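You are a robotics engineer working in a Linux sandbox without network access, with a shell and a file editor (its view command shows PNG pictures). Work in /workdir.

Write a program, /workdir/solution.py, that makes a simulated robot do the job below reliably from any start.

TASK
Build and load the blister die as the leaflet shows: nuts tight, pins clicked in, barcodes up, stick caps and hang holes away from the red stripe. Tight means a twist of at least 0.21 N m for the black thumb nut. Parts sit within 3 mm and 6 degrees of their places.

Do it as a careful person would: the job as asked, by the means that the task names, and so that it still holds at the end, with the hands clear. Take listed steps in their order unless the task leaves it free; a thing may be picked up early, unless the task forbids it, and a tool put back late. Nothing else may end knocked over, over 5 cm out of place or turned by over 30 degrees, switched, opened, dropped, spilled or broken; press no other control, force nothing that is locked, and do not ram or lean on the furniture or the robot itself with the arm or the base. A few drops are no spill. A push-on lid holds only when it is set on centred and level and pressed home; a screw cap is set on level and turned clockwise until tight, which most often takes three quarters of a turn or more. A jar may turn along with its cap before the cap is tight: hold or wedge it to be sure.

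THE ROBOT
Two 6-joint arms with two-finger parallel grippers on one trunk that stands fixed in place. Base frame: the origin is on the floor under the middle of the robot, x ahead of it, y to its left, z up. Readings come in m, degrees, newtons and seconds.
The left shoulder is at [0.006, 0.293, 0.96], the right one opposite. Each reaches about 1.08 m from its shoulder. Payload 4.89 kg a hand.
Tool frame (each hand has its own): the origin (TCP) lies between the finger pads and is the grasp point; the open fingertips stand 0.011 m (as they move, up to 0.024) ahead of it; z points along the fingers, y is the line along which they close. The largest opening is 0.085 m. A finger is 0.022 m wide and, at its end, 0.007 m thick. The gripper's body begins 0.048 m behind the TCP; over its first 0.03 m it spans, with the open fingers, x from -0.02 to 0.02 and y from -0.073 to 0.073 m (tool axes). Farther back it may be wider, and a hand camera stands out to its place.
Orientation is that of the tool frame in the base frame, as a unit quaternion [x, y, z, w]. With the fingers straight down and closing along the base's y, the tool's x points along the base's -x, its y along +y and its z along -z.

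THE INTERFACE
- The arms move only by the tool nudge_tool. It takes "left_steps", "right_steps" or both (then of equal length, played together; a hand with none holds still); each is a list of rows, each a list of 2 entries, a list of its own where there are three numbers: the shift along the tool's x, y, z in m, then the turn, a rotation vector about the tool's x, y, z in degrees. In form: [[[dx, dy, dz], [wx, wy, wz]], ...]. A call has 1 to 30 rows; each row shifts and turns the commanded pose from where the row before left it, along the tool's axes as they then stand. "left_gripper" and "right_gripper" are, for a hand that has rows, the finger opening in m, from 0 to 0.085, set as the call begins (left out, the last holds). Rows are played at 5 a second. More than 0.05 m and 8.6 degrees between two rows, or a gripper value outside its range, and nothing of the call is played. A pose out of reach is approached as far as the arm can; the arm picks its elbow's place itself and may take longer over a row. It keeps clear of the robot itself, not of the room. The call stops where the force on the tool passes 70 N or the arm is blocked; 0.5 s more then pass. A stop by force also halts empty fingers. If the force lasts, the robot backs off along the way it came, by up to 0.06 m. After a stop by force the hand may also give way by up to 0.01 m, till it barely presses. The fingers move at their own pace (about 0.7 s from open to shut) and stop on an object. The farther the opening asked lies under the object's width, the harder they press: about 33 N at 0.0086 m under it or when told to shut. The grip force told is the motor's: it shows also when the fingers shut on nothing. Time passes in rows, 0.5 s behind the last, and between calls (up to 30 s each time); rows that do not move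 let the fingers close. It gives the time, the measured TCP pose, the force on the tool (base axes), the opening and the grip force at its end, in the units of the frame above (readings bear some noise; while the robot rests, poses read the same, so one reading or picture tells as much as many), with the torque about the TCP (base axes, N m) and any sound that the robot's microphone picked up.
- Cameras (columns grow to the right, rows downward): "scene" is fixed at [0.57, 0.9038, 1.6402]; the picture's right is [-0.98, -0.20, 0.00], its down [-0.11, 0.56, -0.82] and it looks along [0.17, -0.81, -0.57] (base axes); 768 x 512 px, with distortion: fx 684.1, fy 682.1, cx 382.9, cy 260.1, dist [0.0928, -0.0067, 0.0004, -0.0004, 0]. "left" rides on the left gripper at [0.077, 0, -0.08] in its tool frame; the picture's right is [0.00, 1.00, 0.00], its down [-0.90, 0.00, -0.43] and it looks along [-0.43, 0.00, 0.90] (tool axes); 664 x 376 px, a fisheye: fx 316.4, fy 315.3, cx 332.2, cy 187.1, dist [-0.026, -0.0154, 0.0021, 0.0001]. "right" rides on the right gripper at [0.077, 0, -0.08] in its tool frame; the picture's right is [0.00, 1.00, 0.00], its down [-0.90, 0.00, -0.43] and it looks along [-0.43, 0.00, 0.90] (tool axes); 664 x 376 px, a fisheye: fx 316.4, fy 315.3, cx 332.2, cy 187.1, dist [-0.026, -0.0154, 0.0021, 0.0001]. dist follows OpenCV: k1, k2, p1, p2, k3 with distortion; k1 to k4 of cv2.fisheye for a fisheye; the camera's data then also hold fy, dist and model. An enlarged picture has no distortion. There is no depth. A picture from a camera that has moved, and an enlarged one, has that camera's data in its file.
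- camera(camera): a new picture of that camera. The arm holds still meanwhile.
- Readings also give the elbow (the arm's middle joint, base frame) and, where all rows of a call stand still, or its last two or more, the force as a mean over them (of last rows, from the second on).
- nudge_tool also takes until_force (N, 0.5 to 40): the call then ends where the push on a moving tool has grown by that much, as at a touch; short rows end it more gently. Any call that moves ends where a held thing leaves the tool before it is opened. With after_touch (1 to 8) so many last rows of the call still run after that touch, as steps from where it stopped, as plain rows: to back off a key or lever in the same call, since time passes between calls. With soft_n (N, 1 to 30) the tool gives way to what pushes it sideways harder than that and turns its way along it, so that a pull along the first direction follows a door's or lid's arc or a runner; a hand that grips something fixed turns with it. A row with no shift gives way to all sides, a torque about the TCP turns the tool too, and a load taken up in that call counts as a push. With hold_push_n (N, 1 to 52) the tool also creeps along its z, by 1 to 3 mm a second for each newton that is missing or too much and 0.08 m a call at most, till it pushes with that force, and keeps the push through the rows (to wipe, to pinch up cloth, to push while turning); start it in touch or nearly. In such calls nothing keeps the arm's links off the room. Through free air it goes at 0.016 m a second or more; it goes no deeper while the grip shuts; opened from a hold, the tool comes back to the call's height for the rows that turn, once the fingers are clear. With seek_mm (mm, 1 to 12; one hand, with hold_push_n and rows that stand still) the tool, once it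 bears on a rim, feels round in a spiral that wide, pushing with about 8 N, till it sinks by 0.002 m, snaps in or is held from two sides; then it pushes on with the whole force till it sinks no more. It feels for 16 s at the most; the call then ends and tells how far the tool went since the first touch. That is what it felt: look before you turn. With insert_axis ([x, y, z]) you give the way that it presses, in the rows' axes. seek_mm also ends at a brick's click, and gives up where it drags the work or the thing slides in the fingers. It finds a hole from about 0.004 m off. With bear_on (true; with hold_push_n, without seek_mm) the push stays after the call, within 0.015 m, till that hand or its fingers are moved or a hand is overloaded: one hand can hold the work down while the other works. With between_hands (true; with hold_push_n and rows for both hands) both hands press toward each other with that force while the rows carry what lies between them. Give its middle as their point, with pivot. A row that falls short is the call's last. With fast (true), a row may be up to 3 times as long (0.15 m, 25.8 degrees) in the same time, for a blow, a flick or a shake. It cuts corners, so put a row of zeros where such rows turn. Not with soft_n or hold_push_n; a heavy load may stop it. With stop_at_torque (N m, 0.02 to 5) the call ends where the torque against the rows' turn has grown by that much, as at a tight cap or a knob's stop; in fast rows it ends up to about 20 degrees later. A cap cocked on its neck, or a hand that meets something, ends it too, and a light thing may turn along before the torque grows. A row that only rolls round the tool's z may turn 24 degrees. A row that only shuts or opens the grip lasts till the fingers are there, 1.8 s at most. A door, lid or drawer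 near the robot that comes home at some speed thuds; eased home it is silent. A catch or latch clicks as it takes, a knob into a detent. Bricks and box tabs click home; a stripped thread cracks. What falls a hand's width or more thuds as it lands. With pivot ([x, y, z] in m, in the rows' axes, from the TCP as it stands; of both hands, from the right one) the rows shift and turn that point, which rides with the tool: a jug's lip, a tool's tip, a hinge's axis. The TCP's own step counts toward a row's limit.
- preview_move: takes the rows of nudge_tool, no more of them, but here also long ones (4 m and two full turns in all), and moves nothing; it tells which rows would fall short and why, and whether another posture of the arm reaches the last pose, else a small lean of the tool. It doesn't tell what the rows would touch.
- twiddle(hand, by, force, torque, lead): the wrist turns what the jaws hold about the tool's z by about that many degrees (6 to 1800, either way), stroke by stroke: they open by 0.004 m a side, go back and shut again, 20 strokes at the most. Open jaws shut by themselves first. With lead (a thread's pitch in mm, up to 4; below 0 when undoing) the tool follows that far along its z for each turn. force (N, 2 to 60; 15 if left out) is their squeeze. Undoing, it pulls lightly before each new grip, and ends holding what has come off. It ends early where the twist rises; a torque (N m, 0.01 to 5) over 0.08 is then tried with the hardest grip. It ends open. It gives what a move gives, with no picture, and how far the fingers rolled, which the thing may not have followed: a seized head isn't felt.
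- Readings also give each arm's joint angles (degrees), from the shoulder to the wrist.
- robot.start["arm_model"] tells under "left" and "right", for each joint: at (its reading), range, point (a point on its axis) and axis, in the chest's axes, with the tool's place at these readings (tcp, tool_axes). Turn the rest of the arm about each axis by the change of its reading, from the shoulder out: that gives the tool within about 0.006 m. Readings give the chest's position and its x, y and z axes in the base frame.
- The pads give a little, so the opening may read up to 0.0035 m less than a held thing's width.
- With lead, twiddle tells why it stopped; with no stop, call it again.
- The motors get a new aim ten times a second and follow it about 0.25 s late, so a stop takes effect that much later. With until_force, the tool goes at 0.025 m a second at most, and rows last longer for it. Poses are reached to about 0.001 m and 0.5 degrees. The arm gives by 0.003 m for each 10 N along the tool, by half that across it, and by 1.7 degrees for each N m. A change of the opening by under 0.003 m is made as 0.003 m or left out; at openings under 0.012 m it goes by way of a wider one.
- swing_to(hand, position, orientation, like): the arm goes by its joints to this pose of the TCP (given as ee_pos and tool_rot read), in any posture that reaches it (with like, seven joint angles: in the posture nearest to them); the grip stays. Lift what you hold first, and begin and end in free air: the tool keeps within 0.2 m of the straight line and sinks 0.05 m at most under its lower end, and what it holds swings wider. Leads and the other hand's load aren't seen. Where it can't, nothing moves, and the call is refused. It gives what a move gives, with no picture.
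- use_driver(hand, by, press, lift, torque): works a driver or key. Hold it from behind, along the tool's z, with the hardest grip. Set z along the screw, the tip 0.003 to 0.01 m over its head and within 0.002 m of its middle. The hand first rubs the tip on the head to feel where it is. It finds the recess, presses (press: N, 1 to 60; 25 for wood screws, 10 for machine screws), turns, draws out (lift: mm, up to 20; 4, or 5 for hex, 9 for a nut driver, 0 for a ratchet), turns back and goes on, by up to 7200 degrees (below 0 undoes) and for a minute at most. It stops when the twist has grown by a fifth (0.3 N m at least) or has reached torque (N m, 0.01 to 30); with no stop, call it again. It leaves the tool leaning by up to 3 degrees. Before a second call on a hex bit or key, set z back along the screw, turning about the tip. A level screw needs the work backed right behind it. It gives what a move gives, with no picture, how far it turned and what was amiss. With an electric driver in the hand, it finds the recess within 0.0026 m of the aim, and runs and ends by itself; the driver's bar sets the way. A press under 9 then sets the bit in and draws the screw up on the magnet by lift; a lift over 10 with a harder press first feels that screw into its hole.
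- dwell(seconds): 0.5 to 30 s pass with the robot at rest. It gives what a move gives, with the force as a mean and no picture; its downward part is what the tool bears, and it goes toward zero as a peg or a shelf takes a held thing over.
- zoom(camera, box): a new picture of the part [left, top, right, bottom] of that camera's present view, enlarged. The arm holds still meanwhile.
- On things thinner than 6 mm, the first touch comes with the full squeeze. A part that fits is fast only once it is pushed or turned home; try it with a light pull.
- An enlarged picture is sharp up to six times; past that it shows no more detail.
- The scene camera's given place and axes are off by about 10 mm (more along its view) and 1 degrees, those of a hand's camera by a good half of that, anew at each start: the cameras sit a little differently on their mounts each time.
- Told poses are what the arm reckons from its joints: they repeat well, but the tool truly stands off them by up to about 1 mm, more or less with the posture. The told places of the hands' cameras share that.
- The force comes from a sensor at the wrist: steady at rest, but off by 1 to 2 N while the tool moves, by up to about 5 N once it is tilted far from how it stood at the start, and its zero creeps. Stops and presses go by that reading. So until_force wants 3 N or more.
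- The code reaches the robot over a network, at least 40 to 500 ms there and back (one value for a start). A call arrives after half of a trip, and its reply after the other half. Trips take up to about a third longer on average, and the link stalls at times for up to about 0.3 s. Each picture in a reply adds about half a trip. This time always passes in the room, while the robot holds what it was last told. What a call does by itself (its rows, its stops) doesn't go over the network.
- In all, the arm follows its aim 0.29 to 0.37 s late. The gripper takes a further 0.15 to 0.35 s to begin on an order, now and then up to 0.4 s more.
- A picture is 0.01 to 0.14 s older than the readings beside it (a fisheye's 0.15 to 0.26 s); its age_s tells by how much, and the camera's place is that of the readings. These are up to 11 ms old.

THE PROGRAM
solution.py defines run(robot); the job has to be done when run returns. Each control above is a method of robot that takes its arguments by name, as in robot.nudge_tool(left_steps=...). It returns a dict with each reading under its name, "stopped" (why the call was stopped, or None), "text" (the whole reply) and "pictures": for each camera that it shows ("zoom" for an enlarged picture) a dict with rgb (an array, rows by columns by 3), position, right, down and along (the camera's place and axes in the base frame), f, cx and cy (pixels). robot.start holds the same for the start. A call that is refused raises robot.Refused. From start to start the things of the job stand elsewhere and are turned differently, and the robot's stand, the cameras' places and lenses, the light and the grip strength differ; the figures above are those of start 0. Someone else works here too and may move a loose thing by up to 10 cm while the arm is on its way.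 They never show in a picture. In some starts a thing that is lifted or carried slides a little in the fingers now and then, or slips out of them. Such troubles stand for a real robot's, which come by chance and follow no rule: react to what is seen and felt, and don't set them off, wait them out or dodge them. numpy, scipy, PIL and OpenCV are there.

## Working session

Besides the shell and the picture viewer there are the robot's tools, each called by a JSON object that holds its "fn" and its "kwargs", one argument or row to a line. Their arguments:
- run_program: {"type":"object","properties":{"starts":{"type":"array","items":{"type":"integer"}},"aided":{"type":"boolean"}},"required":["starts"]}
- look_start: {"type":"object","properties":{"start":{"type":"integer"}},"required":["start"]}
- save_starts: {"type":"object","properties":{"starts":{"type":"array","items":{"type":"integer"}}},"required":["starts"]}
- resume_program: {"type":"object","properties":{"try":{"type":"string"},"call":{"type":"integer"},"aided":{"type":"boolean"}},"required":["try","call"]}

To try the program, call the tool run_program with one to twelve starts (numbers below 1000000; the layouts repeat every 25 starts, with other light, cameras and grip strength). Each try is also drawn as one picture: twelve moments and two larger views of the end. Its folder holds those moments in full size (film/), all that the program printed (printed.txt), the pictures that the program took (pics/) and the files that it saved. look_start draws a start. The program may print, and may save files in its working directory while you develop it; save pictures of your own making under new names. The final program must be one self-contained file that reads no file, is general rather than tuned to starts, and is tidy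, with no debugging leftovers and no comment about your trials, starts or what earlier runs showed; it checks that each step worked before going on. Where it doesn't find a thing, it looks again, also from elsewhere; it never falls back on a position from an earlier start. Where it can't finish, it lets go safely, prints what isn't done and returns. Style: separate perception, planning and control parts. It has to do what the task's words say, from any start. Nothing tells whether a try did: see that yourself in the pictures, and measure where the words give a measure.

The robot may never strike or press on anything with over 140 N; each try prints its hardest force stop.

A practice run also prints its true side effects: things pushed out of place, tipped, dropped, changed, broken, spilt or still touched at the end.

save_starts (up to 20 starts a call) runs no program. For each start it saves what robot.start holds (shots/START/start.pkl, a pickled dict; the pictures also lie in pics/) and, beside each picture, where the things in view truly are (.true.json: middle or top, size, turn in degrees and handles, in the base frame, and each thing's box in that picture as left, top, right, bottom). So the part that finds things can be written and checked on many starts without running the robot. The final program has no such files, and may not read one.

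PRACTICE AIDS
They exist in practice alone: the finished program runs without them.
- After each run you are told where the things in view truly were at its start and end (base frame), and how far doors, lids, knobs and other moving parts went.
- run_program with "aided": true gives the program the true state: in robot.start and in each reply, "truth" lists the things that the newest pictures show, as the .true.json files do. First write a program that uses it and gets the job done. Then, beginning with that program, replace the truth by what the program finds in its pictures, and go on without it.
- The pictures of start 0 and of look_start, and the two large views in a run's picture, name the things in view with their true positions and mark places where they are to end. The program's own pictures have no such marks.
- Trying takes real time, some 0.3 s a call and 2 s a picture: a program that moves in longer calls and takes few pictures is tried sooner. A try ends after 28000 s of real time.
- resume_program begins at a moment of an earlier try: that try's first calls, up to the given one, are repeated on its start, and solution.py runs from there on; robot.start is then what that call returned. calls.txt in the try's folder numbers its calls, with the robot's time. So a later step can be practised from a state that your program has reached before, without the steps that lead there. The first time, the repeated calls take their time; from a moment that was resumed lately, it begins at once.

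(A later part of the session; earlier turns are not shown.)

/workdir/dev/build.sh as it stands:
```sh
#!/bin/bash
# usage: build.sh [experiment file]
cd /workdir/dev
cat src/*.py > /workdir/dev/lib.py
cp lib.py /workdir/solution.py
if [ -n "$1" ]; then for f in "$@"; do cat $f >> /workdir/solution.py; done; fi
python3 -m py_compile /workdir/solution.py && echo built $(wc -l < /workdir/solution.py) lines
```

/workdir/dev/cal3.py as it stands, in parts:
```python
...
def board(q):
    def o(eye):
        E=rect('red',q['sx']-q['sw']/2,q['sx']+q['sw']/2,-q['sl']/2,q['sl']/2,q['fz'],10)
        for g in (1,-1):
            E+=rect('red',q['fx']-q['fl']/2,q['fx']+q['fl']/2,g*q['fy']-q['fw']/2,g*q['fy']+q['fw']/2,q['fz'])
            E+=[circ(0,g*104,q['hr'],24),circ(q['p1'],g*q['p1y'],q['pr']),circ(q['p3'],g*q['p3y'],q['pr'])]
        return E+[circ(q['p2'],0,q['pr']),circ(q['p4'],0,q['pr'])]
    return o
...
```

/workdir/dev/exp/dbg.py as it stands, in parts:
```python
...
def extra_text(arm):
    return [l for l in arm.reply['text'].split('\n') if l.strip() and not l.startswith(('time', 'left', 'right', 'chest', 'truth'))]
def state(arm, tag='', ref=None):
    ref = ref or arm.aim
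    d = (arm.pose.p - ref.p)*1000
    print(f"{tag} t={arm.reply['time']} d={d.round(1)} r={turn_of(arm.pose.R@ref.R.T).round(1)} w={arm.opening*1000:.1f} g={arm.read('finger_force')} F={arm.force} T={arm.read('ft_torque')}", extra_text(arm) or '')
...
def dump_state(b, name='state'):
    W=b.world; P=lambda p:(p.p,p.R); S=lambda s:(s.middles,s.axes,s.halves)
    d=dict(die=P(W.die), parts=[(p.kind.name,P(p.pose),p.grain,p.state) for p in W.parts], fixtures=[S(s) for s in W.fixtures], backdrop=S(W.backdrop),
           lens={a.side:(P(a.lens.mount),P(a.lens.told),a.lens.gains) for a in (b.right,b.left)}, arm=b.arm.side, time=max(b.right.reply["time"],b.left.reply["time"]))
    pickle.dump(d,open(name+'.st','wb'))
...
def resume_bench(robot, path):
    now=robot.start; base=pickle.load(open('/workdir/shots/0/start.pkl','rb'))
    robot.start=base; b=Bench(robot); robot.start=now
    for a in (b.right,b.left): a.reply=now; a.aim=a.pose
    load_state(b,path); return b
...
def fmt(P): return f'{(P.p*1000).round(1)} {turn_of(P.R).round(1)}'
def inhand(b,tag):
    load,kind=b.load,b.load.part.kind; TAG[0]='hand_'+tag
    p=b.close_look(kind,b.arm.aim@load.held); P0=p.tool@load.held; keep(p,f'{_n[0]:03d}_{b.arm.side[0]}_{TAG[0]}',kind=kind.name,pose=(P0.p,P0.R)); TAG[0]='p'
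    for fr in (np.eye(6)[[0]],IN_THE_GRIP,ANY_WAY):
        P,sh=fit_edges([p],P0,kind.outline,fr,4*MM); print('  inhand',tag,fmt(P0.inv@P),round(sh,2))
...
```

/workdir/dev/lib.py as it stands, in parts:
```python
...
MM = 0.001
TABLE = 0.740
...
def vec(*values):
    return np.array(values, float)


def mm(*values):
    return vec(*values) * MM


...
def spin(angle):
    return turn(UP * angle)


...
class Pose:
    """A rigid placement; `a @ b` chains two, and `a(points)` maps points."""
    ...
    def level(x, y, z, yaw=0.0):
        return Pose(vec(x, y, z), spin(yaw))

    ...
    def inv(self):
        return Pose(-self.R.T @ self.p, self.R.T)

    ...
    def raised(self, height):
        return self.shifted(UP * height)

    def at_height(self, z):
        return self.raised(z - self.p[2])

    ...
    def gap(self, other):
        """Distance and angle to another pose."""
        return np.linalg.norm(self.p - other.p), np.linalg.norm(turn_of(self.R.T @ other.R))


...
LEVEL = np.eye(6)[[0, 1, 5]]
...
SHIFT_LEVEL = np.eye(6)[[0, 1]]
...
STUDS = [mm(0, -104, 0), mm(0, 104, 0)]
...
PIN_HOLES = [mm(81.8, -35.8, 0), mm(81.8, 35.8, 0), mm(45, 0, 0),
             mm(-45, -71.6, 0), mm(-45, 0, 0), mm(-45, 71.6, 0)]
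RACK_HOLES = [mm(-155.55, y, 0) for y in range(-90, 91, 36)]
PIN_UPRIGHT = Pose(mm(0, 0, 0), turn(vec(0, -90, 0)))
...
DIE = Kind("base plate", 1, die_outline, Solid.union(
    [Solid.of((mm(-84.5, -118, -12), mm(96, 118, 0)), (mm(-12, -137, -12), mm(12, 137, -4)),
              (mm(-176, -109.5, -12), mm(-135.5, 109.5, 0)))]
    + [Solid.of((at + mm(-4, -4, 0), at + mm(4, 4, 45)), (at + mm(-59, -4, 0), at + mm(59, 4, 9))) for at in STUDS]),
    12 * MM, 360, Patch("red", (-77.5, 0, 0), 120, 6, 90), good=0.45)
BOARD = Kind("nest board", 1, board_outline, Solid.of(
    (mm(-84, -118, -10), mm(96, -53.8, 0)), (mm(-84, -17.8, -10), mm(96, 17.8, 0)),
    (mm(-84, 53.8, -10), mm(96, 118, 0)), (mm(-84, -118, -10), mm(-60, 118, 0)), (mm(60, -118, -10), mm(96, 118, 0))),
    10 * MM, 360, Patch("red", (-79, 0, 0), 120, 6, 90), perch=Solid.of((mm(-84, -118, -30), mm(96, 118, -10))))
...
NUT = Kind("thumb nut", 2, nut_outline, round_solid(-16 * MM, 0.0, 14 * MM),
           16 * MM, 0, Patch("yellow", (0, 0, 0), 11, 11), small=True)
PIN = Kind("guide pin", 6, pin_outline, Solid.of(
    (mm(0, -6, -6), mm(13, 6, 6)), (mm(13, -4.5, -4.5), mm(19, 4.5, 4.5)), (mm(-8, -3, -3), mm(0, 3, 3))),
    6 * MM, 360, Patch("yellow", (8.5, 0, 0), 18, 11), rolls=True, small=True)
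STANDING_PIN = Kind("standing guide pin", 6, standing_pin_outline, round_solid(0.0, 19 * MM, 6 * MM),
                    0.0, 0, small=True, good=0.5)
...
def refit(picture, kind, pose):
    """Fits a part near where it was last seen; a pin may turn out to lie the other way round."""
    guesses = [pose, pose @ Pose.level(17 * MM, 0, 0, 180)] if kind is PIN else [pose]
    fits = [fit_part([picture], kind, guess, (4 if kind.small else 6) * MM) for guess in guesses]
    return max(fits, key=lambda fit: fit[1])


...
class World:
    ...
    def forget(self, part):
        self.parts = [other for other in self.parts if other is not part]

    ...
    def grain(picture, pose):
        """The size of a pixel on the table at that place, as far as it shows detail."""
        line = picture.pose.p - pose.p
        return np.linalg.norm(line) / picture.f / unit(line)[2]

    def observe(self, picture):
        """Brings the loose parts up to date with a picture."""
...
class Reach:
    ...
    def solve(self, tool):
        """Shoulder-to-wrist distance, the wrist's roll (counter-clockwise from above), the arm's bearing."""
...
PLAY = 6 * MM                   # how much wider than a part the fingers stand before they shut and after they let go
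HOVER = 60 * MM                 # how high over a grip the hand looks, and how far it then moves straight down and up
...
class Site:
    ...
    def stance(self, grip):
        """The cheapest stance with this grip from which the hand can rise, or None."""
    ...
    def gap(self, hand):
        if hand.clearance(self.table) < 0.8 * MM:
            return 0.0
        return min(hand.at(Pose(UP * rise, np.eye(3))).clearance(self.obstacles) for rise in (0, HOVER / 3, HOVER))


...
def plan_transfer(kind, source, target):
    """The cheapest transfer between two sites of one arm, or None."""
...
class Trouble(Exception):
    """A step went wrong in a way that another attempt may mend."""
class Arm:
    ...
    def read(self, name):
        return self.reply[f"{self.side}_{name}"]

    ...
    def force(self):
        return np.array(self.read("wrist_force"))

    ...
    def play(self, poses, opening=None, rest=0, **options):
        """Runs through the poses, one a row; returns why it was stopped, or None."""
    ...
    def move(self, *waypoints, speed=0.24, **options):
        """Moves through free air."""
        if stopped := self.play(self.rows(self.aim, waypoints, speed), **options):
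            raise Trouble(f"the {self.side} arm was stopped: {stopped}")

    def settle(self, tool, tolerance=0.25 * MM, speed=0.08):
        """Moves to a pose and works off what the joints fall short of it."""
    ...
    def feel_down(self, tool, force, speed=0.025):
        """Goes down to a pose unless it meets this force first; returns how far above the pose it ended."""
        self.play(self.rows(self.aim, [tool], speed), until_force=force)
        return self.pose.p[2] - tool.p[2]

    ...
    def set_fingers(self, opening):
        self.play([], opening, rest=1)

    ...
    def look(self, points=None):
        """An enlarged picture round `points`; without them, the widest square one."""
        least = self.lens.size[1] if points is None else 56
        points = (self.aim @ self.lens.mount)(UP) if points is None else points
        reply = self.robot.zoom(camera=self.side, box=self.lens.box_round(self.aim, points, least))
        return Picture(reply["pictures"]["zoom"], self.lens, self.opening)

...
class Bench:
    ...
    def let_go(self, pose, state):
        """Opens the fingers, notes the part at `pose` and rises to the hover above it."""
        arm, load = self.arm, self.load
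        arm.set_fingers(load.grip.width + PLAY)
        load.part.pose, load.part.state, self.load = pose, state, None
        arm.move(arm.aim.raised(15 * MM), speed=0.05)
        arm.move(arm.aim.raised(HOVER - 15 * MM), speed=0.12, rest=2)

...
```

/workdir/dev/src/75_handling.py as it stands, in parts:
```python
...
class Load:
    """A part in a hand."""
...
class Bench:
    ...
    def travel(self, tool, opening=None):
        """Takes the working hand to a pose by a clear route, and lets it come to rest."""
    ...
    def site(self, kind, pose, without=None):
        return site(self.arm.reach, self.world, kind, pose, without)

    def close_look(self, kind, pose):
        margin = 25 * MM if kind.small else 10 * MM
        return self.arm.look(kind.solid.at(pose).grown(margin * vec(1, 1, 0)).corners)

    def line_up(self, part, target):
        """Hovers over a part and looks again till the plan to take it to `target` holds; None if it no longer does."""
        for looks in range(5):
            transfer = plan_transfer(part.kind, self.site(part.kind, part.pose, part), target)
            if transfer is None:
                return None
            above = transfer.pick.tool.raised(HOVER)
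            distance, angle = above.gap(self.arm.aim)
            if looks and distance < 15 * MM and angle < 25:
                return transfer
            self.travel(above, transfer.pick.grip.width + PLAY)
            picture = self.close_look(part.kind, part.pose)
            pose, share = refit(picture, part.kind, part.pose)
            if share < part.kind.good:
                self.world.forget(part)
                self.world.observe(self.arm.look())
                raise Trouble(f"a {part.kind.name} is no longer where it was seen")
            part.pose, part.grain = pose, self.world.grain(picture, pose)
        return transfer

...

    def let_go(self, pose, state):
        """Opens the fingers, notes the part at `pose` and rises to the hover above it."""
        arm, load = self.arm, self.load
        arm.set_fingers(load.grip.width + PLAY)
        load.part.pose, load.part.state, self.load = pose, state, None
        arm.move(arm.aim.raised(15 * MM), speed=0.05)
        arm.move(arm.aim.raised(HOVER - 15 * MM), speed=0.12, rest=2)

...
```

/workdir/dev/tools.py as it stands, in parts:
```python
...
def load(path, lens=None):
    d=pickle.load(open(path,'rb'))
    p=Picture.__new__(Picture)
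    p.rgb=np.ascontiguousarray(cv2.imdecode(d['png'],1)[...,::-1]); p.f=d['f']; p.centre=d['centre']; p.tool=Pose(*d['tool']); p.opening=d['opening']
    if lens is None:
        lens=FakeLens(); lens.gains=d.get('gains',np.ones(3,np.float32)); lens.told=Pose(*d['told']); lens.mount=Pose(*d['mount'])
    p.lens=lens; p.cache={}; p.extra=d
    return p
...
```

{"fn": "resume_program", "kwargs": {
  "try": "012_start39",
  "call": 170
}}

```text
start 39: the program ran to its end; ended at 325 s after 30 calls; force stops 0; side effects: none; picture: runs/013_start39/film.png
truly, at the start (base frame, m): nest board middle [0.855, 0.101, 0.765], turned -86.0 degrees; riser bar middle [0.668, 0.11, 0.752], turned 169.0 degrees; trial blister middle [0.737, -0.551, 0.755], turned -64.0 degrees; trial glue stick middle [0.794, -0.704, 0.752], turned 46.0 degrees; trial card middle [0.907, -0.461, 0.758], turned -111.0 degrees; riser bar middle [0.715, -0.057, 0.752], turned 7.0 degrees; trial blister middle [0.652, -0.753, 0.755], turned -74.0 degrees; trial glue stick middle [0.899, -0.722, 0.752], turned -174.0 degrees; trial card middle [0.937, -0.59, 0.758], turned -105.0 degrees; guide pin middle [0.646, -0.026, 0.746], turned -43.0 degrees; guide pin middle [0.648, -0.396, 0.746], turned 55.0 degrees; guide pin middle [0.885, -0.38, 0.746], turned -127.0 degrees; guide pin middle [0.599, -0.352, 0.746], turned 1.0 degrees; guide pin middle [0.903, -0.073, 0.746], turned 80.0 degrees; guide pin middle [0.769, -0.125, 0.746], turned 91.0 degrees; black thumb nut middle [0.707, -0.306, 0.748], turned 63.0 degrees
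truly, at the end (base frame, m): nest board middle [0.811, -0.25, 0.781], turned -90.0 degrees; riser bar middle [0.806, -0.354, 0.764], turned 90.0 degrees; trial blister middle [0.737, -0.551, 0.755], turned -64.0 degrees; trial glue stick middle [0.794, -0.704, 0.752], turned 46.0 degrees; trial card middle [0.907, -0.461, 0.758], turned -111.0 degrees; riser bar middle [0.806, -0.147, 0.764], turned -90.0 degrees; trial blister middle [0.652, -0.753, 0.755], turned -74.0 degrees; trial glue stick middle [0.899, -0.722, 0.752], turned -174.0 degrees; trial card middle [0.937, -0.59, 0.758], turned -105.0 degrees; guide pin middle [0.646, -0.026, 0.746], turned -43.0 degrees; guide pin middle [0.648, -0.396, 0.746], turned 55.0 degrees; guide pin middle [0.885, -0.38, 0.746], turned -127.0 degrees; guide pin middle [0.599, -0.352, 0.746], turned 1.0 degrees; guide pin middle [0.903, -0.073, 0.746], turned 80.0 degrees; guide pin middle [0.769, -0.125, 0.746], turned 91.0 degrees; black thumb nut middle [0.707, -0.306, 0.748], turned 63.0 degrees
roll 50.331535895498284 [5.0, 31.6, 0.0, 103.5, 141.4, 82.5, -50.4]
start t=269.3 d=[-137.3  -54.     0. ] r=[0. 0. 0.] w=15.8 g=0.0 F=[ 0.1  0.1 -0.1] T=[-0.01, 0.04, 0.0] 
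shut t=273.7 d=[-137.3  -53.7   -0.1] r=[ -9.9 -14.1  98.3] w=25.9 g=0.0 F=[0.2 0.8 0.5] T=[-0.14, 0.06, -0.01] 
 turned t=276.3 d=[-137.4  -53.7   -0.5] r=[  5.1   7.2 -49.4] w=25.9 g=0.2 F=[ 0.8  0.4 -0.2] T=[-0.06, 0.13, 0.0] 
 turned t=278.8 d=[-137.5  -53.6   -1.7] r=[-15.8 -22.6 157.4] w=25.9 g=0.1 F=[ 0.7  1.1 -0.1] T=[-0.17, 0.12, -0.02] 
  seen nut [0. 0. 0.] [0. 0. 0.] 0.0
shut t=285.3 d=[-137.3  -53.6   -1.8] r=[ -9.7 -13.9  98.2] w=25.9 g=0.0 F=[ 1.2  0.4 -0.4] T=[-0.04, 0.19, -0.01] 
 turned t=287.9 d=[-137.   -53.5   -2.5] r=[  5.    7.  -49.6] w=25.9 g=0.1 F=[ 1.7 -0.3 -0.3] T=[0.05, 0.24, 0.02] 
 turned t=290.4 d=[-137.   -53.2   -2.5] r=[-15.8 -22.5 157.4] w=25.9 g=0.1 F=[ 1.5  0.5 -0.6] T=[-0.04, 0.22, 0.0] 
  seen nut [0. 0. 0.] [0. 0. 0.] 0.0
shut t=296.9 d=[-137.   -53.    -2.6] r=[ -9.9 -14.1  98.3] w=25.9 g=0.0 F=[ 1.   0.6 -0.2] T=[-0.09, 0.16, 0.01] 
 turned t=299.5 d=[-136.9  -52.9   -3.8] r=[  4.8   7.  -49.4] w=25.9 g=0.0 F=[ 1.   0.3 -0.4] T=[-0.06, 0.19, 0.0] 
 turned t=302.1 d=[-137.3  -53.2   -4.1] r=[-15.7 -22.8 157.5] w=25.9 g=0.1 F=[ 0.9 -0.7 -0.4] T=[0.1, 0.16, 0.01] 
  seen nut [0. 0. 0.] [0. 0. 0.] 0.0
shut t=308.7 d=[-137.   -53.    -4.3] r=[ -9.8 -14.3  98.3] w=25.9 g=0.0 F=[ 0.8  1.  -0.6] T=[-0.16, 0.14, -0.01] 
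 turned t=311.3 d=[-137.1  -53.1   -5.2] r=[  5.2   6.8 -49.7] w=25.9 g=0.0 F=[1.4 0.6 0.1] T=[-0.1, 0.23, 0.03] 
 turned t=313.8 d=[-137.   -53.2   -5.2] r=[-15.4 -22.6 157.3] w=25.9 g=0.0 F=[ 0.2  0.4 -0.5] T=[-0.07, 0.07, -0.01] 
  seen nut [0. 0. 0.] [0. 0. 0.] 0.0
shut t=320.1 d=[-136.7  -52.7   -5.3] r=[ -9.5 -14.1  98.2] w=25.9 g=0.0 F=[ 0.4  0.8 -0.6] T=[-0.12, 0.08, -0.02] 
 turned t=322.7 d=[-136.9  -52.5   -5.9] r=[  5.    7.  -49.6] w=25.9 g=0.0 F=[0.9 0.7 0. ] T=[-0.12, 0.15, -0.01] 
 turned t=325.2 d=[-136.4  -52.4   -7. ] r=[-15.6 -22.3 157.4] w=25.9 g=0.0 F=[ 1.2  0.6 -0.6] T=[-0.09, 0.18, 0.01] 
  seen nut [0. 0. 0.] [0. 0. 0.] 0.0
```

```bash
cd /workdir/dev; python3 - <<'E'
import pickle
print(pickle.load(open('/workdir/runs/012_start39/board.st','rb'))['time'])
E
grep -n " 19[0-9]\.[0-9] s" ../runs/012_start39/calls.txt
python3 - <<'E'
s=open('src/75_handling.py').read()
a=s.index('    def line_up'); b=s.index('    def let_go')
s=s[:a]+'''    def inspect(self, part):
        """Looks at a part from where the hand stands and brings its pose up to date."""
        picture = self.close_look(part.kind, part.pose)
        pose, share = refit(picture, part.kind, part.pose)
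        if share < part.kind.good:
            self.world.forget(part)
            self.arm.move(self.arm.aim.at_height(max(self.arm.aim.p[2], TABLE + 0.09)), speed=0.1, rest=2)
            self.world.observe(self.arm.look())
            raise Trouble(f"a {part.kind.name} is no longer where it was seen")
        part.pose, part.grain = pose, self.world.grain(picture, pose)

    def line_up(self, part, target):
        """Hovers over a part and looks again till the plan to take it to `target` holds; None if it no longer does."""
        for looks in range(5):
            transfer = plan_transfer(part.kind, self.site(part.kind, part.pose, part), target)
            if transfer is None:
                return None
            above = transfer.pick.tool.raised(HOVER)
            distance, angle = above.gap(self.arm.aim)
            if looks and distance < 15 * MM and angle < 25:
                return transfer
            self.travel(above, transfer.pick.grip.width + PLAY)
            self.inspect(part)
        return transfer

    def take(self, part, stance):
        """Grips a part from the hover above it and lifts it."""
        arm, tool, grip, seen = self.arm, stance.tool, stance.grip, part.pose
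        arm.move(tool.raised(HOVER - 10 * MM), opening=grip.width + PLAY)
        arm.settle(tool.raised(25 * MM), 0.5 * MM)
        self.inspect(part)
        if part.pose.gap(seen)[0] > 2.5 * MM or part.pose.gap(seen)[1] > 10:
            arm.move(tool.raised(HOVER), speed=0.1, rest=1)
            raise Trouble(f"a {part.kind.name} has shifted")
        if arm.feel_down(tool, 5.0) > 2.5 * MM:
            arm.move(tool.raised(HOVER), speed=0.08, rest=1)
            raise Trouble(f"the fingers met something beside a {part.kind.name}")
        arm.set_fingers(grip.shut)
        if arm.opening < grip.width - 4 * MM:
            arm.set_fingers(grip.width + PLAY)
            arm.move(tool.raised(HOVER), speed=0.08, rest=1)
            raise Trouble(f"the fingers shut beside a {part.kind.name}")
        held = arm.pose.inv @ stance.pose
        self.load = Load(part, grip, replace(grip.tool.inv, p=held.p * vec(1, 0, 1) + grip.tool.inv.p * vec(0, 1, 0)))
        part.state = "held"
        arm.move(tool.raised(15 * MM), speed=0.04)
        arm.move(tool.raised(HOVER), speed=0.12, rest=1)

'''+s[b:]
open('src/75_handling.py','w').write(s)
E
cat >> exp/dbg.py <<'E'
def retry(f,*a):
    for i in range(6):
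        try: return f(*a)
        except Trouble as t: print('trouble:',t)
E
cat > exp/m2.py <<'E'

def run(robot):
    b=resume_bench(robot,'/workdir/runs/012_start39/board.st'); W=b.world; R=b.right
    def rollto(roll):
        return R.reach.solve(R.aim)[1]-roll
    def stroke(by,lead,**o):
        n=int(np.ceil(abs(by)/23)); a=R.aim
        return R.play([a@Pose(vec(0,0,lead*MM*by/360*k/n),spin(by*k/n)) for k in range(1,n+1)],**o)
    goal=retry(b.fetch,NUT,W.die@Pose.level(*(STUDS[0]+mm(0,0,61)))); state(R,'got nut'); ref=tool=goal@b.load.held.inv
    print([p.pose.p for p in W.parts if p.kind is NUT],tool.lean)
    b.travel(tool.raised(20*MM))
    R.settle(tool.raised(3*MM)); state(R,'settled',tool)
    R.feel_down(tool.raised(-11*MM),5); state(R,'down',tool); R.play([],rest=3); state(R,'rest',tool); dump_state(b,'on')
    for i in range(5):
        if i: R.set_fingers(0.034); stroke(rollto(150),0); R.set_fingers(0.026); state(R,'shut',ref)
        for j in range(2):
            stroke(150 if i else 70,1.25,rest=2); state(R,' turned',ref)
        seen(b,NUT,goal.at_height(goal.p[2]+R.pose.p[2]-tool.p[2]),'nut',(np.eye(6)[[2]],))
E
./build.sh exp/dbg.py exp/m2.py
```

```text
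192.1
129:129 190.6 s nudge_tool
130:130 192.1 s nudge_tool
131:131 192.3 s zoom
132:132 195.8 s nudge_tool
133:133 196.0 s zoom
134:134 197.0 s nudge_tool
135:135 198.4 s nudge_tool
136:136 199.5 s nudge_tool
built 1518 lines
```

{"fn": "resume_program", "kwargs": {
  "try": "012_start39",
  "call": 131
}}

```text
start 39: the program ran to its end; ended at 281 s after 56 calls; force stops 0; side effects: wj die nut2 is still touched; picture: runs/014_start39/film.png
truly, at the start (base frame, m): nest board middle [0.855, 0.101, 0.765], turned -86.0 degrees; riser bar middle [0.668, 0.11, 0.752], turned 169.0 degrees; trial blister middle [0.737, -0.551, 0.755], turned -64.0 degrees; trial glue stick middle [0.794, -0.704, 0.752], turned 46.0 degrees; trial card middle [0.907, -0.461, 0.758], turned -111.0 degrees; riser bar middle [0.715, -0.057, 0.752], turned 7.0 degrees; trial blister middle [0.652, -0.753, 0.755], turned -74.0 degrees; trial glue stick middle [0.899, -0.722, 0.752], turned -174.0 degrees; trial card middle [0.937, -0.59, 0.758], turned -105.0 degrees; guide pin middle [0.646, -0.026, 0.746], turned -43.0 degrees; guide pin middle [0.648, -0.396, 0.746], turned 55.0 degrees; guide pin middle [0.885, -0.38, 0.746], turned -127.0 degrees; guide pin middle [0.599, -0.352, 0.746], turned 1.0 degrees; guide pin middle [0.903, -0.073, 0.746], turned 80.0 degrees; guide pin middle [0.769, -0.125, 0.746], turned 91.0 degrees; black thumb nut middle [0.707, -0.306, 0.748], turned 63.0 degrees
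truly, at the end (base frame, m): nest board middle [0.811, -0.25, 0.781], turned -90.0 degrees; riser bar middle [0.806, -0.354, 0.764], turned 90.0 degrees; trial blister middle [0.737, -0.551, 0.755], turned -64.0 degrees; trial glue stick middle [0.794, -0.704, 0.752], turned 46.0 degrees; trial card middle [0.907, -0.461, 0.758], turned -111.0 degrees; riser bar middle [0.806, -0.147, 0.764], turned -90.0 degrees; trial blister middle [0.652, -0.753, 0.755], turned -74.0 degrees; trial glue stick middle [0.899, -0.722, 0.752], turned -174.0 degrees; trial card middle [0.937, -0.59, 0.758], turned -105.0 degrees; guide pin middle [0.646, -0.026, 0.746], turned -43.0 degrees; guide pin middle [0.648, -0.396, 0.746], turned 55.0 degrees; guide pin middle [0.885, -0.38, 0.746], turned -127.0 degrees; guide pin middle [0.599, -0.352, 0.746], turned 1.0 degrees; guide pin middle [0.903, -0.073, 0.746], turned 80.0 degrees; guide pin middle [0.769, -0.125, 0.746], turned 91.0 degrees; black thumb nut middle [0.707, -0.306, 0.748], turned 63.0 degrees
is no longer where it was seen
got nut t=218.5 d=[ 0.5 -0.6 -0.2] r=[-0.4  0.3 -0.1] w=27.4 g=50.3 F=[ 0.8  0.3 -0.8] T=[-0.06, 0.12, -0.03] 
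[array([ 0.7073, -0.3067,  0.756 ]), array([0.6616, 0.0322, 0.756 ])] 1.2074182697257333e-06
settled t=226.7 d=[-0.7 -0.5  3.5] r=[-0.1 -0.1 -0.1] w=27.4 g=49.8 F=[ 0.5  0.7 -1. ] T=[-0.09, 0.09, -0.01] 
down t=228.0 d=[-0.9  0.2 -3.3] r=[-0.1  0.  -0.1] w=27.4 g=50.3 F=[1.1 0.2 0.1] T=[0.0, 0.12, -0.03] ["stopped in row 3 (right hand): the force on the tool changed by as much as was asked; the commanded pose now lies on the row's line, as far along as the tool got"]
rest t=229.4 d=[-0.9  0.2 -3.4] r=[ 0.   0.  -0.1] w=27.4 g=50.2 F=[ 1.1 -0.3 -0.6] T=[0.06, 0.16, -0.04] 
 turned t=231.3 d=[-1.   0.  -3.7] r=[  0.    0.  -69.8] w=27.4 g=49.4 F=[-0.4  0.2 -0.6] T=[-0.05, 0.01, -0.02] 
 turned t=233.3 d=[-1.1  0.1 -3.8] r=[   0.     0.1 -139.9] w=26.6 g=49.5 F=[ 0.3  0.5 -1.1] T=[-0.07, 0.07, 0.0] 
  seen nut [0.  0.  0.4] [0. 0. 0.] 0.62
shut t=239.9 d=[-0.6  0.  -3.9] r=[  0.3  -0.  144.8] w=27.7 g=17.7 F=[-0.5  0.6 -0.5] T=[-0.11, -0.05, -0.01] 
 turned t=242.5 d=[-1.2  0.2 -4.5] r=[ 0.2  0.5 -5.7] w=27.7 g=18.2 F=[-3.4 -0.6  0.3] T=[-0.02, 0.12, 0.03] 
 turned t=245.0 d=[-0.7  0.1 -5.2] r=[   0.2    0.3 -155.3] w=27.7 g=18.7 F=[ 0.2  0.8 -0.6] T=[-0.1, 0.05, 0.01] 
  seen nut [0.  0.  0.9] [0. 0. 0.] 0.7
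shut t=251.8 d=[-0.7 -0.1 -5.6] r=[  0.2   0.2 145. ] w=27.7 g=18.7 F=[ 0.2  0.9 -1.1] T=[-0.16, 0.07, -0.01] 
 turned t=254.4 d=[-1.1  0.4 -5.9] r=[ 0.2  0.3 -5.3] w=27.7 g=17.9 F=[-3.6  0.9 -0.3] T=[-0.24, 0.1, 0.02] 
 turned t=256.9 d=[-0.7  0.4 -6.4] r=[   0.2    0.2 -155. ] w=27.7 g=18.3 F=[-0.8 -0.5  0.4] T=[-0.02, -0.09, -0.03] 
  seen nut [0.  0.  0.8] [0. 0. 0.] 0.72
shut t=264.0 d=[-0.5 -0.1 -6.5] r=[  0.2  -0.  145. ] w=27.7 g=18.5 F=[ 0.3  0.2 -0.2] T=[-0.05, 0.05, -0.01] 
 turned t=266.5 d=[-1.4  0.3 -6.8] r=[ 0.1  0.3 -5.4] w=27.7 g=17.6 F=[-3.4 -0.3  2.6] T=[-0.12, 0.12, -0.02] 
 turned t=269.1 d=[-0.4  0.4 -7.7] r=[   0.2    0.3 -155. ] w=27.7 g=18.3 F=[0.3 0.3 2.2] T=[-0.03, 0.11, 0.01] 
  seen nut [0.  0.  1.5] [0. 0. 0.] 0.7
shut t=275.8 d=[-0.4  0.1 -8. ] r=[  0.2   0.2 145. ] w=27.7 g=17.8 F=[ 0.2  0.2 -0.5] T=[-0.05, 0.05, 0.01] 
 turned t=278.3 d=[-1.3  0.6 -8.3] r=[ 0.2  0.1 -5.5] w=27.7 g=18.4 F=[-3.9 -0.4  2.7] T=[-0.1, 0.04, -0.02] 
 turned t=280.9 d=[-0.7  0.4 -9.1] r=[  -0.3    0.  -155.2] w=27.7 g=17.8 F=[-0.7  1.2  2.7] T=[-0.13, -0.06, 0.03] 
  seen nut [0.  0.  1.4] [0. 0. 0.] 0.72
```

```bash
cd /workdir/dev; tail -1 ../runs/014_start39/calls.txt; cat > exp/m2.py <<'E'

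def run(robot):
    b=resume_bench(robot,'/workdir/runs/014_start39/on.st'); W=b.world; R=b.right
    def rollto(roll):
        return R.reach.solve(R.aim)[1]-roll
    def stroke(by,lead,step=23,**o):
        n=int(np.ceil(abs(by)/step)); a=R.aim
        return R.play([a@Pose(vec(0,0,lead*MM*by/360*k/n),spin(by*k/n)) for k in range(1,n+1)],**o)
    goal=W.die@Pose.level(*(STUDS[0]+mm(0,0,61))); ref=R.pose.raised(9.1*MM)
    for i in range(5):
        R.set_fingers(0.034); stroke(rollto(150),0); R.set_fingers(0.026); state(R,'shut',ref)
        st=stroke(300,1.25,stop_at_torque=0.08); state(R,' turned',ref)
        if st: break
    R.play([],rest=3); state(R,'rest',ref)
    R.set_fingers(0.034); R.play([],rest=3); state(R,'open',ref); stroke(rollto(100),0); R.set_fingers(0.016); R.play([],rest=3); state(R,'shut',ref)
    for i in range(14):
        stroke(2,0,rest=3); print('  ',round(R.reach.solve(R.pose)[1],1),R.read('ft_torque')[2],R.force[2],extra_text(R))
        if abs(R.read('ft_torque')[2])>0.5: break
    R.set_fingers(0.034); R.move(R.aim.raised(0.06),rest=2)
    seen(b,NUT,goal.raised(-11*MM),'nut',(np.eye(6)[[2]],))
E
./build.sh exp/dbg.py exp/m2.py
```

```text
187 281.0 s zoom
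built 1520 lines
```

{"fn": "resume_program", "kwargs": {
  "try": "014_start39",
  "call": 187
}}

```text
start 39: the program ran to its end; ended at 347 s after 35 calls; force stops 0; side effects: none; picture: runs/015_start39/film.png
truly, at the start (base frame, m): nest board middle [0.855, 0.101, 0.765], turned -86.0 degrees; riser bar middle [0.668, 0.11, 0.752], turned 169.0 degrees; trial blister middle [0.737, -0.551, 0.755], turned -64.0 degrees; trial glue stick middle [0.794, -0.704, 0.752], turned 46.0 degrees; trial card middle [0.907, -0.461, 0.758], turned -111.0 degrees; riser bar middle [0.715, -0.057, 0.752], turned 7.0 degrees; trial blister middle [0.652, -0.753, 0.755], turned -74.0 degrees; trial glue stick middle [0.899, -0.722, 0.752], turned -174.0 degrees; trial card middle [0.937, -0.59, 0.758], turned -105.0 degrees; guide pin middle [0.646, -0.026, 0.746], turned -43.0 degrees; guide pin middle [0.648, -0.396, 0.746], turned 55.0 degrees; guide pin middle [0.885, -0.38, 0.746], turned -127.0 degrees; guide pin middle [0.599, -0.352, 0.746], turned 1.0 degrees; guide pin middle [0.903, -0.073, 0.746], turned 80.0 degrees; guide pin middle [0.769, -0.125, 0.746], turned 91.0 degrees; black thumb nut middle [0.707, -0.306, 0.748], turned 63.0 degrees
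truly, at the end (base frame, m): nest board middle [0.811, -0.25, 0.781], turned -90.0 degrees; riser bar middle [0.806, -0.354, 0.764], turned 90.0 degrees; trial blister middle [0.737, -0.551, 0.755], turned -64.0 degrees; trial glue stick middle [0.794, -0.704, 0.752], turned 46.0 degrees; trial card middle [0.907, -0.461, 0.758], turned -111.0 degrees; riser bar middle [0.806, -0.147, 0.764], turned -90.0 degrees; trial blister middle [0.652, -0.753, 0.755], turned -74.0 degrees; trial glue stick middle [0.899, -0.722, 0.752], turned -174.0 degrees; trial card middle [0.937, -0.59, 0.758], turned -105.0 degrees; guide pin middle [0.646, -0.026, 0.746], turned -43.0 degrees; guide pin middle [0.648, -0.396, 0.746], turned 55.0 degrees; guide pin middle [0.885, -0.38, 0.746], turned -127.0 degrees; guide pin middle [0.599, -0.352, 0.746], turned 1.0 degrees; guide pin middle [0.903, -0.073, 0.746], turned 80.0 degrees; guide pin middle [0.769, -0.125, 0.746], turned 91.0 degrees; black thumb nut middle [0.707, -0.306, 0.748], turned 63.0 degrees
shut t=287.1 d=[ 0.4 -0.3 -9.4] r=[  0.1   0.1 -59.8] w=27.7 g=18.2 F=[-0.3  0.   0.1] T=[0.0, -0.03, -0.01] 
 turned t=292.3 d=[  0.4   0.2 -10.6] r=[ 0.2 -0.1  0.4] w=27.7 g=18.2 F=[-0.8  0.6 -0.3] T=[-0.11, -0.1, -0.01] 
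shut t=298.4 d=[  0.5  -0.1 -11. ] r=[  0.    0.4 -59.5] w=27.7 g=18.5 F=[1.3 0.6 0.8] T=[-0.18, 0.24, -0.01] 
 turned t=303.9 d=[  0.3   0.3 -12. ] r=[0.2 0.2 0.2] w=27.7 g=18.5 F=[-0.8 -0.1 -0.5] T=[-0.03, -0.06, 0.03] 
shut t=310.3 d=[  0.5   0.  -12.1] r=[  0.    0.4 -59.6] w=27.7 g=17.8 F=[ 0.4 -0.2 -0.7] T=[-0.1, 0.08, 0.01] 
 turned t=313.3 d=[  0.2  -0.3 -13.3] r=[ 0.2  0.  89. ] w=26.6 g=15.7 F=[-0.1 -0.8 -1.2] T=[-0.15, 0.01, -0.04] ['stopped in row 12 (right hand): the torque grew by the amount asked; the commanded pose is now the measured one']
rest t=314.6 d=[  0.2   0.  -13.2] r=[ 0.2 -0.1 89.5] w=33.1 g=1.7 F=[ 0.4  0.6 -0.6] T=[-0.1, 0.07, 0.0] ['stopped in row 3 (right hand): the held thing left the tool; the commanded pose is now the measured one']
open t=317.1 d=[  0.1  -0.1 -13.3] r=[ 0.2 -0.1 89.5] w=33.5 g=0.0 F=[ 0.8  1.1 -0.5] T=[-0.19, 0.15, 0.0] 
shut t=321.9 d=[  0.1   0.2 -12.9] r=[  -0.1    0.1 -109.8] w=27.7 g=51.9 F=[-2.1  1.1  0. ] T=[-0.2, 0.01, -0.01] 
   98.0 0.01 -0.8 []
   96.0 0.02 -0.4 []
   94.2 0.01 -0.9 []
   92.1 0.0 -0.5 []
   90.1 0.0 1.2 []
   88.0 0.01 -0.5 []
   86.1 0.02 -0.3 []
   84.1 0.01 -0.7 []
   82.0 -0.06 -1.5 []
   80.1 0.01 -1.1 []
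   78.1 -0.02 -0.2 []
   75.8 -0.04 -0.9 []
   74.2 0.08 -1.0 []
   72.2 0.15 0.7 []
  seen nut [ 0.  0. -0.] [0. 0. 0.] 0.45
```

```bash
cd /workdir/dev; cat > exp/m3.py <<'E'

def run(robot):
    b=resume_bench(robot,'/workdir/runs/012_start39/board.st'); W=b.world; R=b.right
    for n,h in enumerate(RACK_HOLES[2:4]):
        seat=W.die@Pose(h,PIN_UPRIGHT.R)
        goal=retry(b.fetch,PIN,seat.raised(2*MM)).raised(-2*MM); state(R,'got pin'); inhand(b,'pin'); tool=goal@b.load.held.inv
        print('  tool',fmt(W.die.inv@tool),round(tool.lean),R.reach.solve(tool))
        b.travel(tool.raised(25*MM)); inhand(b,'pin'); seen(b,DIE,W.die,'die',(LEVEL,)); print(R.read('joint angles'))
        R.settle(tool.raised(10.5*MM)); state(R,'settled',tool); inhand(b,'pin')
        R.feel_down(tool.raised(1*MM),3); state(R,'down',tool)
        part=b.load.part; b.let_go(W.die@Pose.level(*h),'loose'); part.kind=STANDING_PIN; seen(b,STANDING_PIN,part.pose,'racked',(SHIFT_LEVEL,np.eye(6)[:3]))
    dump_state(b,'racked')
    for h in PIN_HOLES[2:4]:
        goal=retry(b.fetch,STANDING_PIN,W.die@Pose.level(*(h+mm(0,0,34)))); state(R,'got pin'); inhand(b,'spin'); tool=goal@b.load.held.inv
        b.travel(tool.raised(25*MM)); inhand(b,'spin'); seen(b,BOARD,W.die.raised(0.034),'board',(LEVEL,))
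        R.settle(tool.raised(10.5*MM)); state(R,'settled',tool)
        R.feel_down(tool.raised(-1*MM),4); state(R,'down',tool)
        for i in range(10):
            R.move(R.aim.raised(-1.2*MM),rest=3); state(R,' push',tool)
            if R.force[2]>40: break
        R.move(R.pose,rest=1)
        b.let_go(goal,'home'); seen(b,STANDING_PIN,goal,'home',(SHIFT_LEVEL,np.eye(6)[:3]))
    dump_state(b,'pins')
E
./build.sh exp/dbg.py exp/m3.py
```

```text
built 1523 lines
```

{"fn": "resume_program", "kwargs": {
  "try": "012_start39",
  "call": 131
}}

```text
start 39: the program ran to its end; ended at 371 s after 136 calls; force stops 0; side effects: none; picture: runs/016_start39/film.png
truly, at the start (base frame, m): nest board middle [0.855, 0.101, 0.765], turned -86.0 degrees; riser bar middle [0.668, 0.11, 0.752], turned 169.0 degrees; trial blister middle [0.737, -0.551, 0.755], turned -64.0 degrees; trial glue stick middle [0.794, -0.704, 0.752], turned 46.0 degrees; trial card middle [0.907, -0.461, 0.758], turned -111.0 degrees; riser bar middle [0.715, -0.057, 0.752], turned 7.0 degrees; trial blister middle [0.652, -0.753, 0.755], turned -74.0 degrees; trial glue stick middle [0.899, -0.722, 0.752], turned -174.0 degrees; trial card middle [0.937, -0.59, 0.758], turned -105.0 degrees; guide pin middle [0.646, -0.026, 0.746], turned -43.0 degrees; guide pin middle [0.648, -0.396, 0.746], turned 55.0 degrees; guide pin middle [0.885, -0.38, 0.746], turned -127.0 degrees; guide pin middle [0.599, -0.352, 0.746], turned 1.0 degrees; guide pin middle [0.903, -0.073, 0.746], turned 80.0 degrees; guide pin middle [0.769, -0.125, 0.746], turned 91.0 degrees; black thumb nut middle [0.707, -0.306, 0.748], turned 63.0 degrees
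truly, at the end (base frame, m): nest board middle [0.811, -0.25, 0.781], turned -90.0 degrees; riser bar middle [0.806, -0.354, 0.764], turned 90.0 degrees; trial blister middle [0.737, -0.551, 0.755], turned -64.0 degrees; trial glue stick middle [0.794, -0.704, 0.752], turned 46.0 degrees; trial card middle [0.907, -0.461, 0.758], turned -111.0 degrees; riser bar middle [0.806, -0.147, 0.764], turned -90.0 degrees; trial blister middle [0.652, -0.753, 0.755], turned -74.0 degrees; trial glue stick middle [0.899, -0.722, 0.752], turned -174.0 degrees; trial card middle [0.937, -0.59, 0.758], turned -105.0 degrees; guide pin middle [0.646, -0.026, 0.746], turned -43.0 degrees; guide pin middle [0.76, -0.322, 0.792], turned 92.0 degrees; guide pin middle [0.885, -0.38, 0.746], turned -127.0 degrees; guide pin middle [0.85, -0.25, 0.796], turned 38.0 degrees; guide pin middle [0.903, -0.073, 0.746], turned 80.0 degrees; guide pin middle [0.769, -0.125, 0.746], turned 91.0 degrees; black thumb nut middle [0.707, -0.306, 0.748], turned 63.0 degrees
15.0 d=[-0.6  0.1  6.1] r=[-0.1 -0.1 -0.1] w=11.9 g=52.1 F=[-2.7 -0.4 13.3] T=[-0.02, 0.22, 0.0] 
 push t=316.5 d=[-0.5  0.1  6. ] r=[-0.1 -0.1 -0.1] w=11.9 g=51.9 F=[-3.  -0.6 15. ] T=[-0.02, 0.24, 0.0] 
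 push t=318.1 d=[-0.3  0.1  5.7] r=[-0.1 -0.1 -0.1] w=11.9 g=51.4 F=[-3.  -0.5 17.1] T=[-0.04, 0.26, -0.01] 
 push t=319.6 d=[-0.2  0.3  4.6] r=[-0.1 -0.1 -0.1] w=11.9 g=52.3 F=[-3.3 -0.4 17. ] T=[-0.07, 0.28, 0.0] 
  seen home [2.2 0.3 0. ] [0. 0. 0.] 0.82
  seen home [-1.  -0.2  7.5] [0. 0. 0.] 0.97
got pin t=340.5 d=[-0.2 -0.   0. ] r=[-0.  -0.2 -0.1] w=11.9 g=51.9 F=[-0.5  0.9 -1.1] T=[-0.13, -0.04, -0.01] 
  inhand spin [-0.5 -0.   0. ] [0. 0. 0.] 1.0
  inhand spin [ 1.1 -0.  -2.6] [ 0.   2.6 -0. ] 1.0
  inhand spin [0. 0. 0.] [0. 0. 0.] 0.0
  inhand spin [-0.4  0.   0. ] [0. 0. 0.] 1.0
  inhand spin [ 0.9  0.  -2.3] [-0.   2.2 -0. ] 1.0
  inhand spin [0. 0. 0.] [0. 0. 0.] 0.0
  seen board [-0.5 -0.5  0. ] [ 0.   0.  -0.1] 0.93
settled t=348.1 d=[ 0.3  0.  10.3] r=[ 0.5 -0.1 -0.1] w=11.9 g=52.2 F=[ 0.3  0.8 -0.6] T=[-0.11, 0.07, -0.03] 
down t=349.4 d=[0.5 0.  6.3] r=[ 0.3 -0.  -0.1] w=11.9 g=52.2 F=[-0.3  0.5 -0.4] T=[-0.09, -0.03, -0.02] ["stopped in row 3 (right hand): the force on the tool changed by as much as was asked; the commanded pose now lies on the row's line, as far along as the tool got"]
 push t=350.9 d=[-0.2  0.1  6.2] r=[ 0.5 -0.2 -0.1] w=11.9 g=51.3 F=[1.3 1.3 1.8] T=[-0.08, -0.02, -0.02] 
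 push t=352.5 d=[-0.2  0.1  6.1] r=[ 0.5 -0.1 -0.1] w=11.9 g=51.9 F=[-0.1  0.9  3.7] T=[-0.1, 0.04, -0.02] 
 push t=354.1 d=[-0.1  0.1  5.8] r=[ 0.3 -0.1 -0.1] w=11.9 g=51.7 F=[-1.4  0.6  5.8] T=[-0.07, 0.0, -0.02] 
 push t=355.6 d=[ 0.2 -0.1  5.6] r=[ 0.3 -0.1 -0.1] w=11.9 g=51.6 F=[-1.8  0.7  8.3] T=[-0.11, 0.05, -0.02] 
 push t=357.2 d=[ 0.  -0.1  4.5] r=[ 0.3 -0.1 -0.1] w=11.9 g=51.9 F=[-1.5  0.7  8.9] T=[-0.1, 0.13, 0.0] 
 push t=358.7 d=[0. 0. 4.] r=[ 0.3 -0.1 -0.1] w=11.9 g=51.7 F=[-2.6  0.6 11.2] T=[-0.09, 0.12, 0.0] 
 push t=360.3 d=[0.1 0.2 4.2] r=[ 0.3 -0.1 -0.1] w=11.9 g=52.0 F=[-2.6  0.6 11.8] T=[-0.09, 0.13, 0.0] 
 push t=361.8 d=[0.1 0.2 3.7] r=[ 0.3 -0.1 -0.1] w=11.9 g=51.9 F=[-3.   0.9 14. ] T=[-0.15, 0.18, -0.01] 
 push t=363.4 d=[ 0.   0.3 -0.2] r=[ 0.3 -0.1 -0.1] w=11.9 g=51.7 F=[-1.3  0.9  8.3] T=[-0.14, 0.08, -0.01] ['heard: snap']
 push t=364.9 d=[ 0.   0.3 -0.2] r=[ 0.3 -0.2 -0.1] w=11.9 g=51.5 F=[-2.   0.6 11.5] T=[-0.13, 0.09, -0.01] 
  seen home [-0.4 -0.1  0. ] [0. 0. 0.] 1.0
  seen home [-0.7 -0.1  0.6] [0. 0. 0.] 1.0
```

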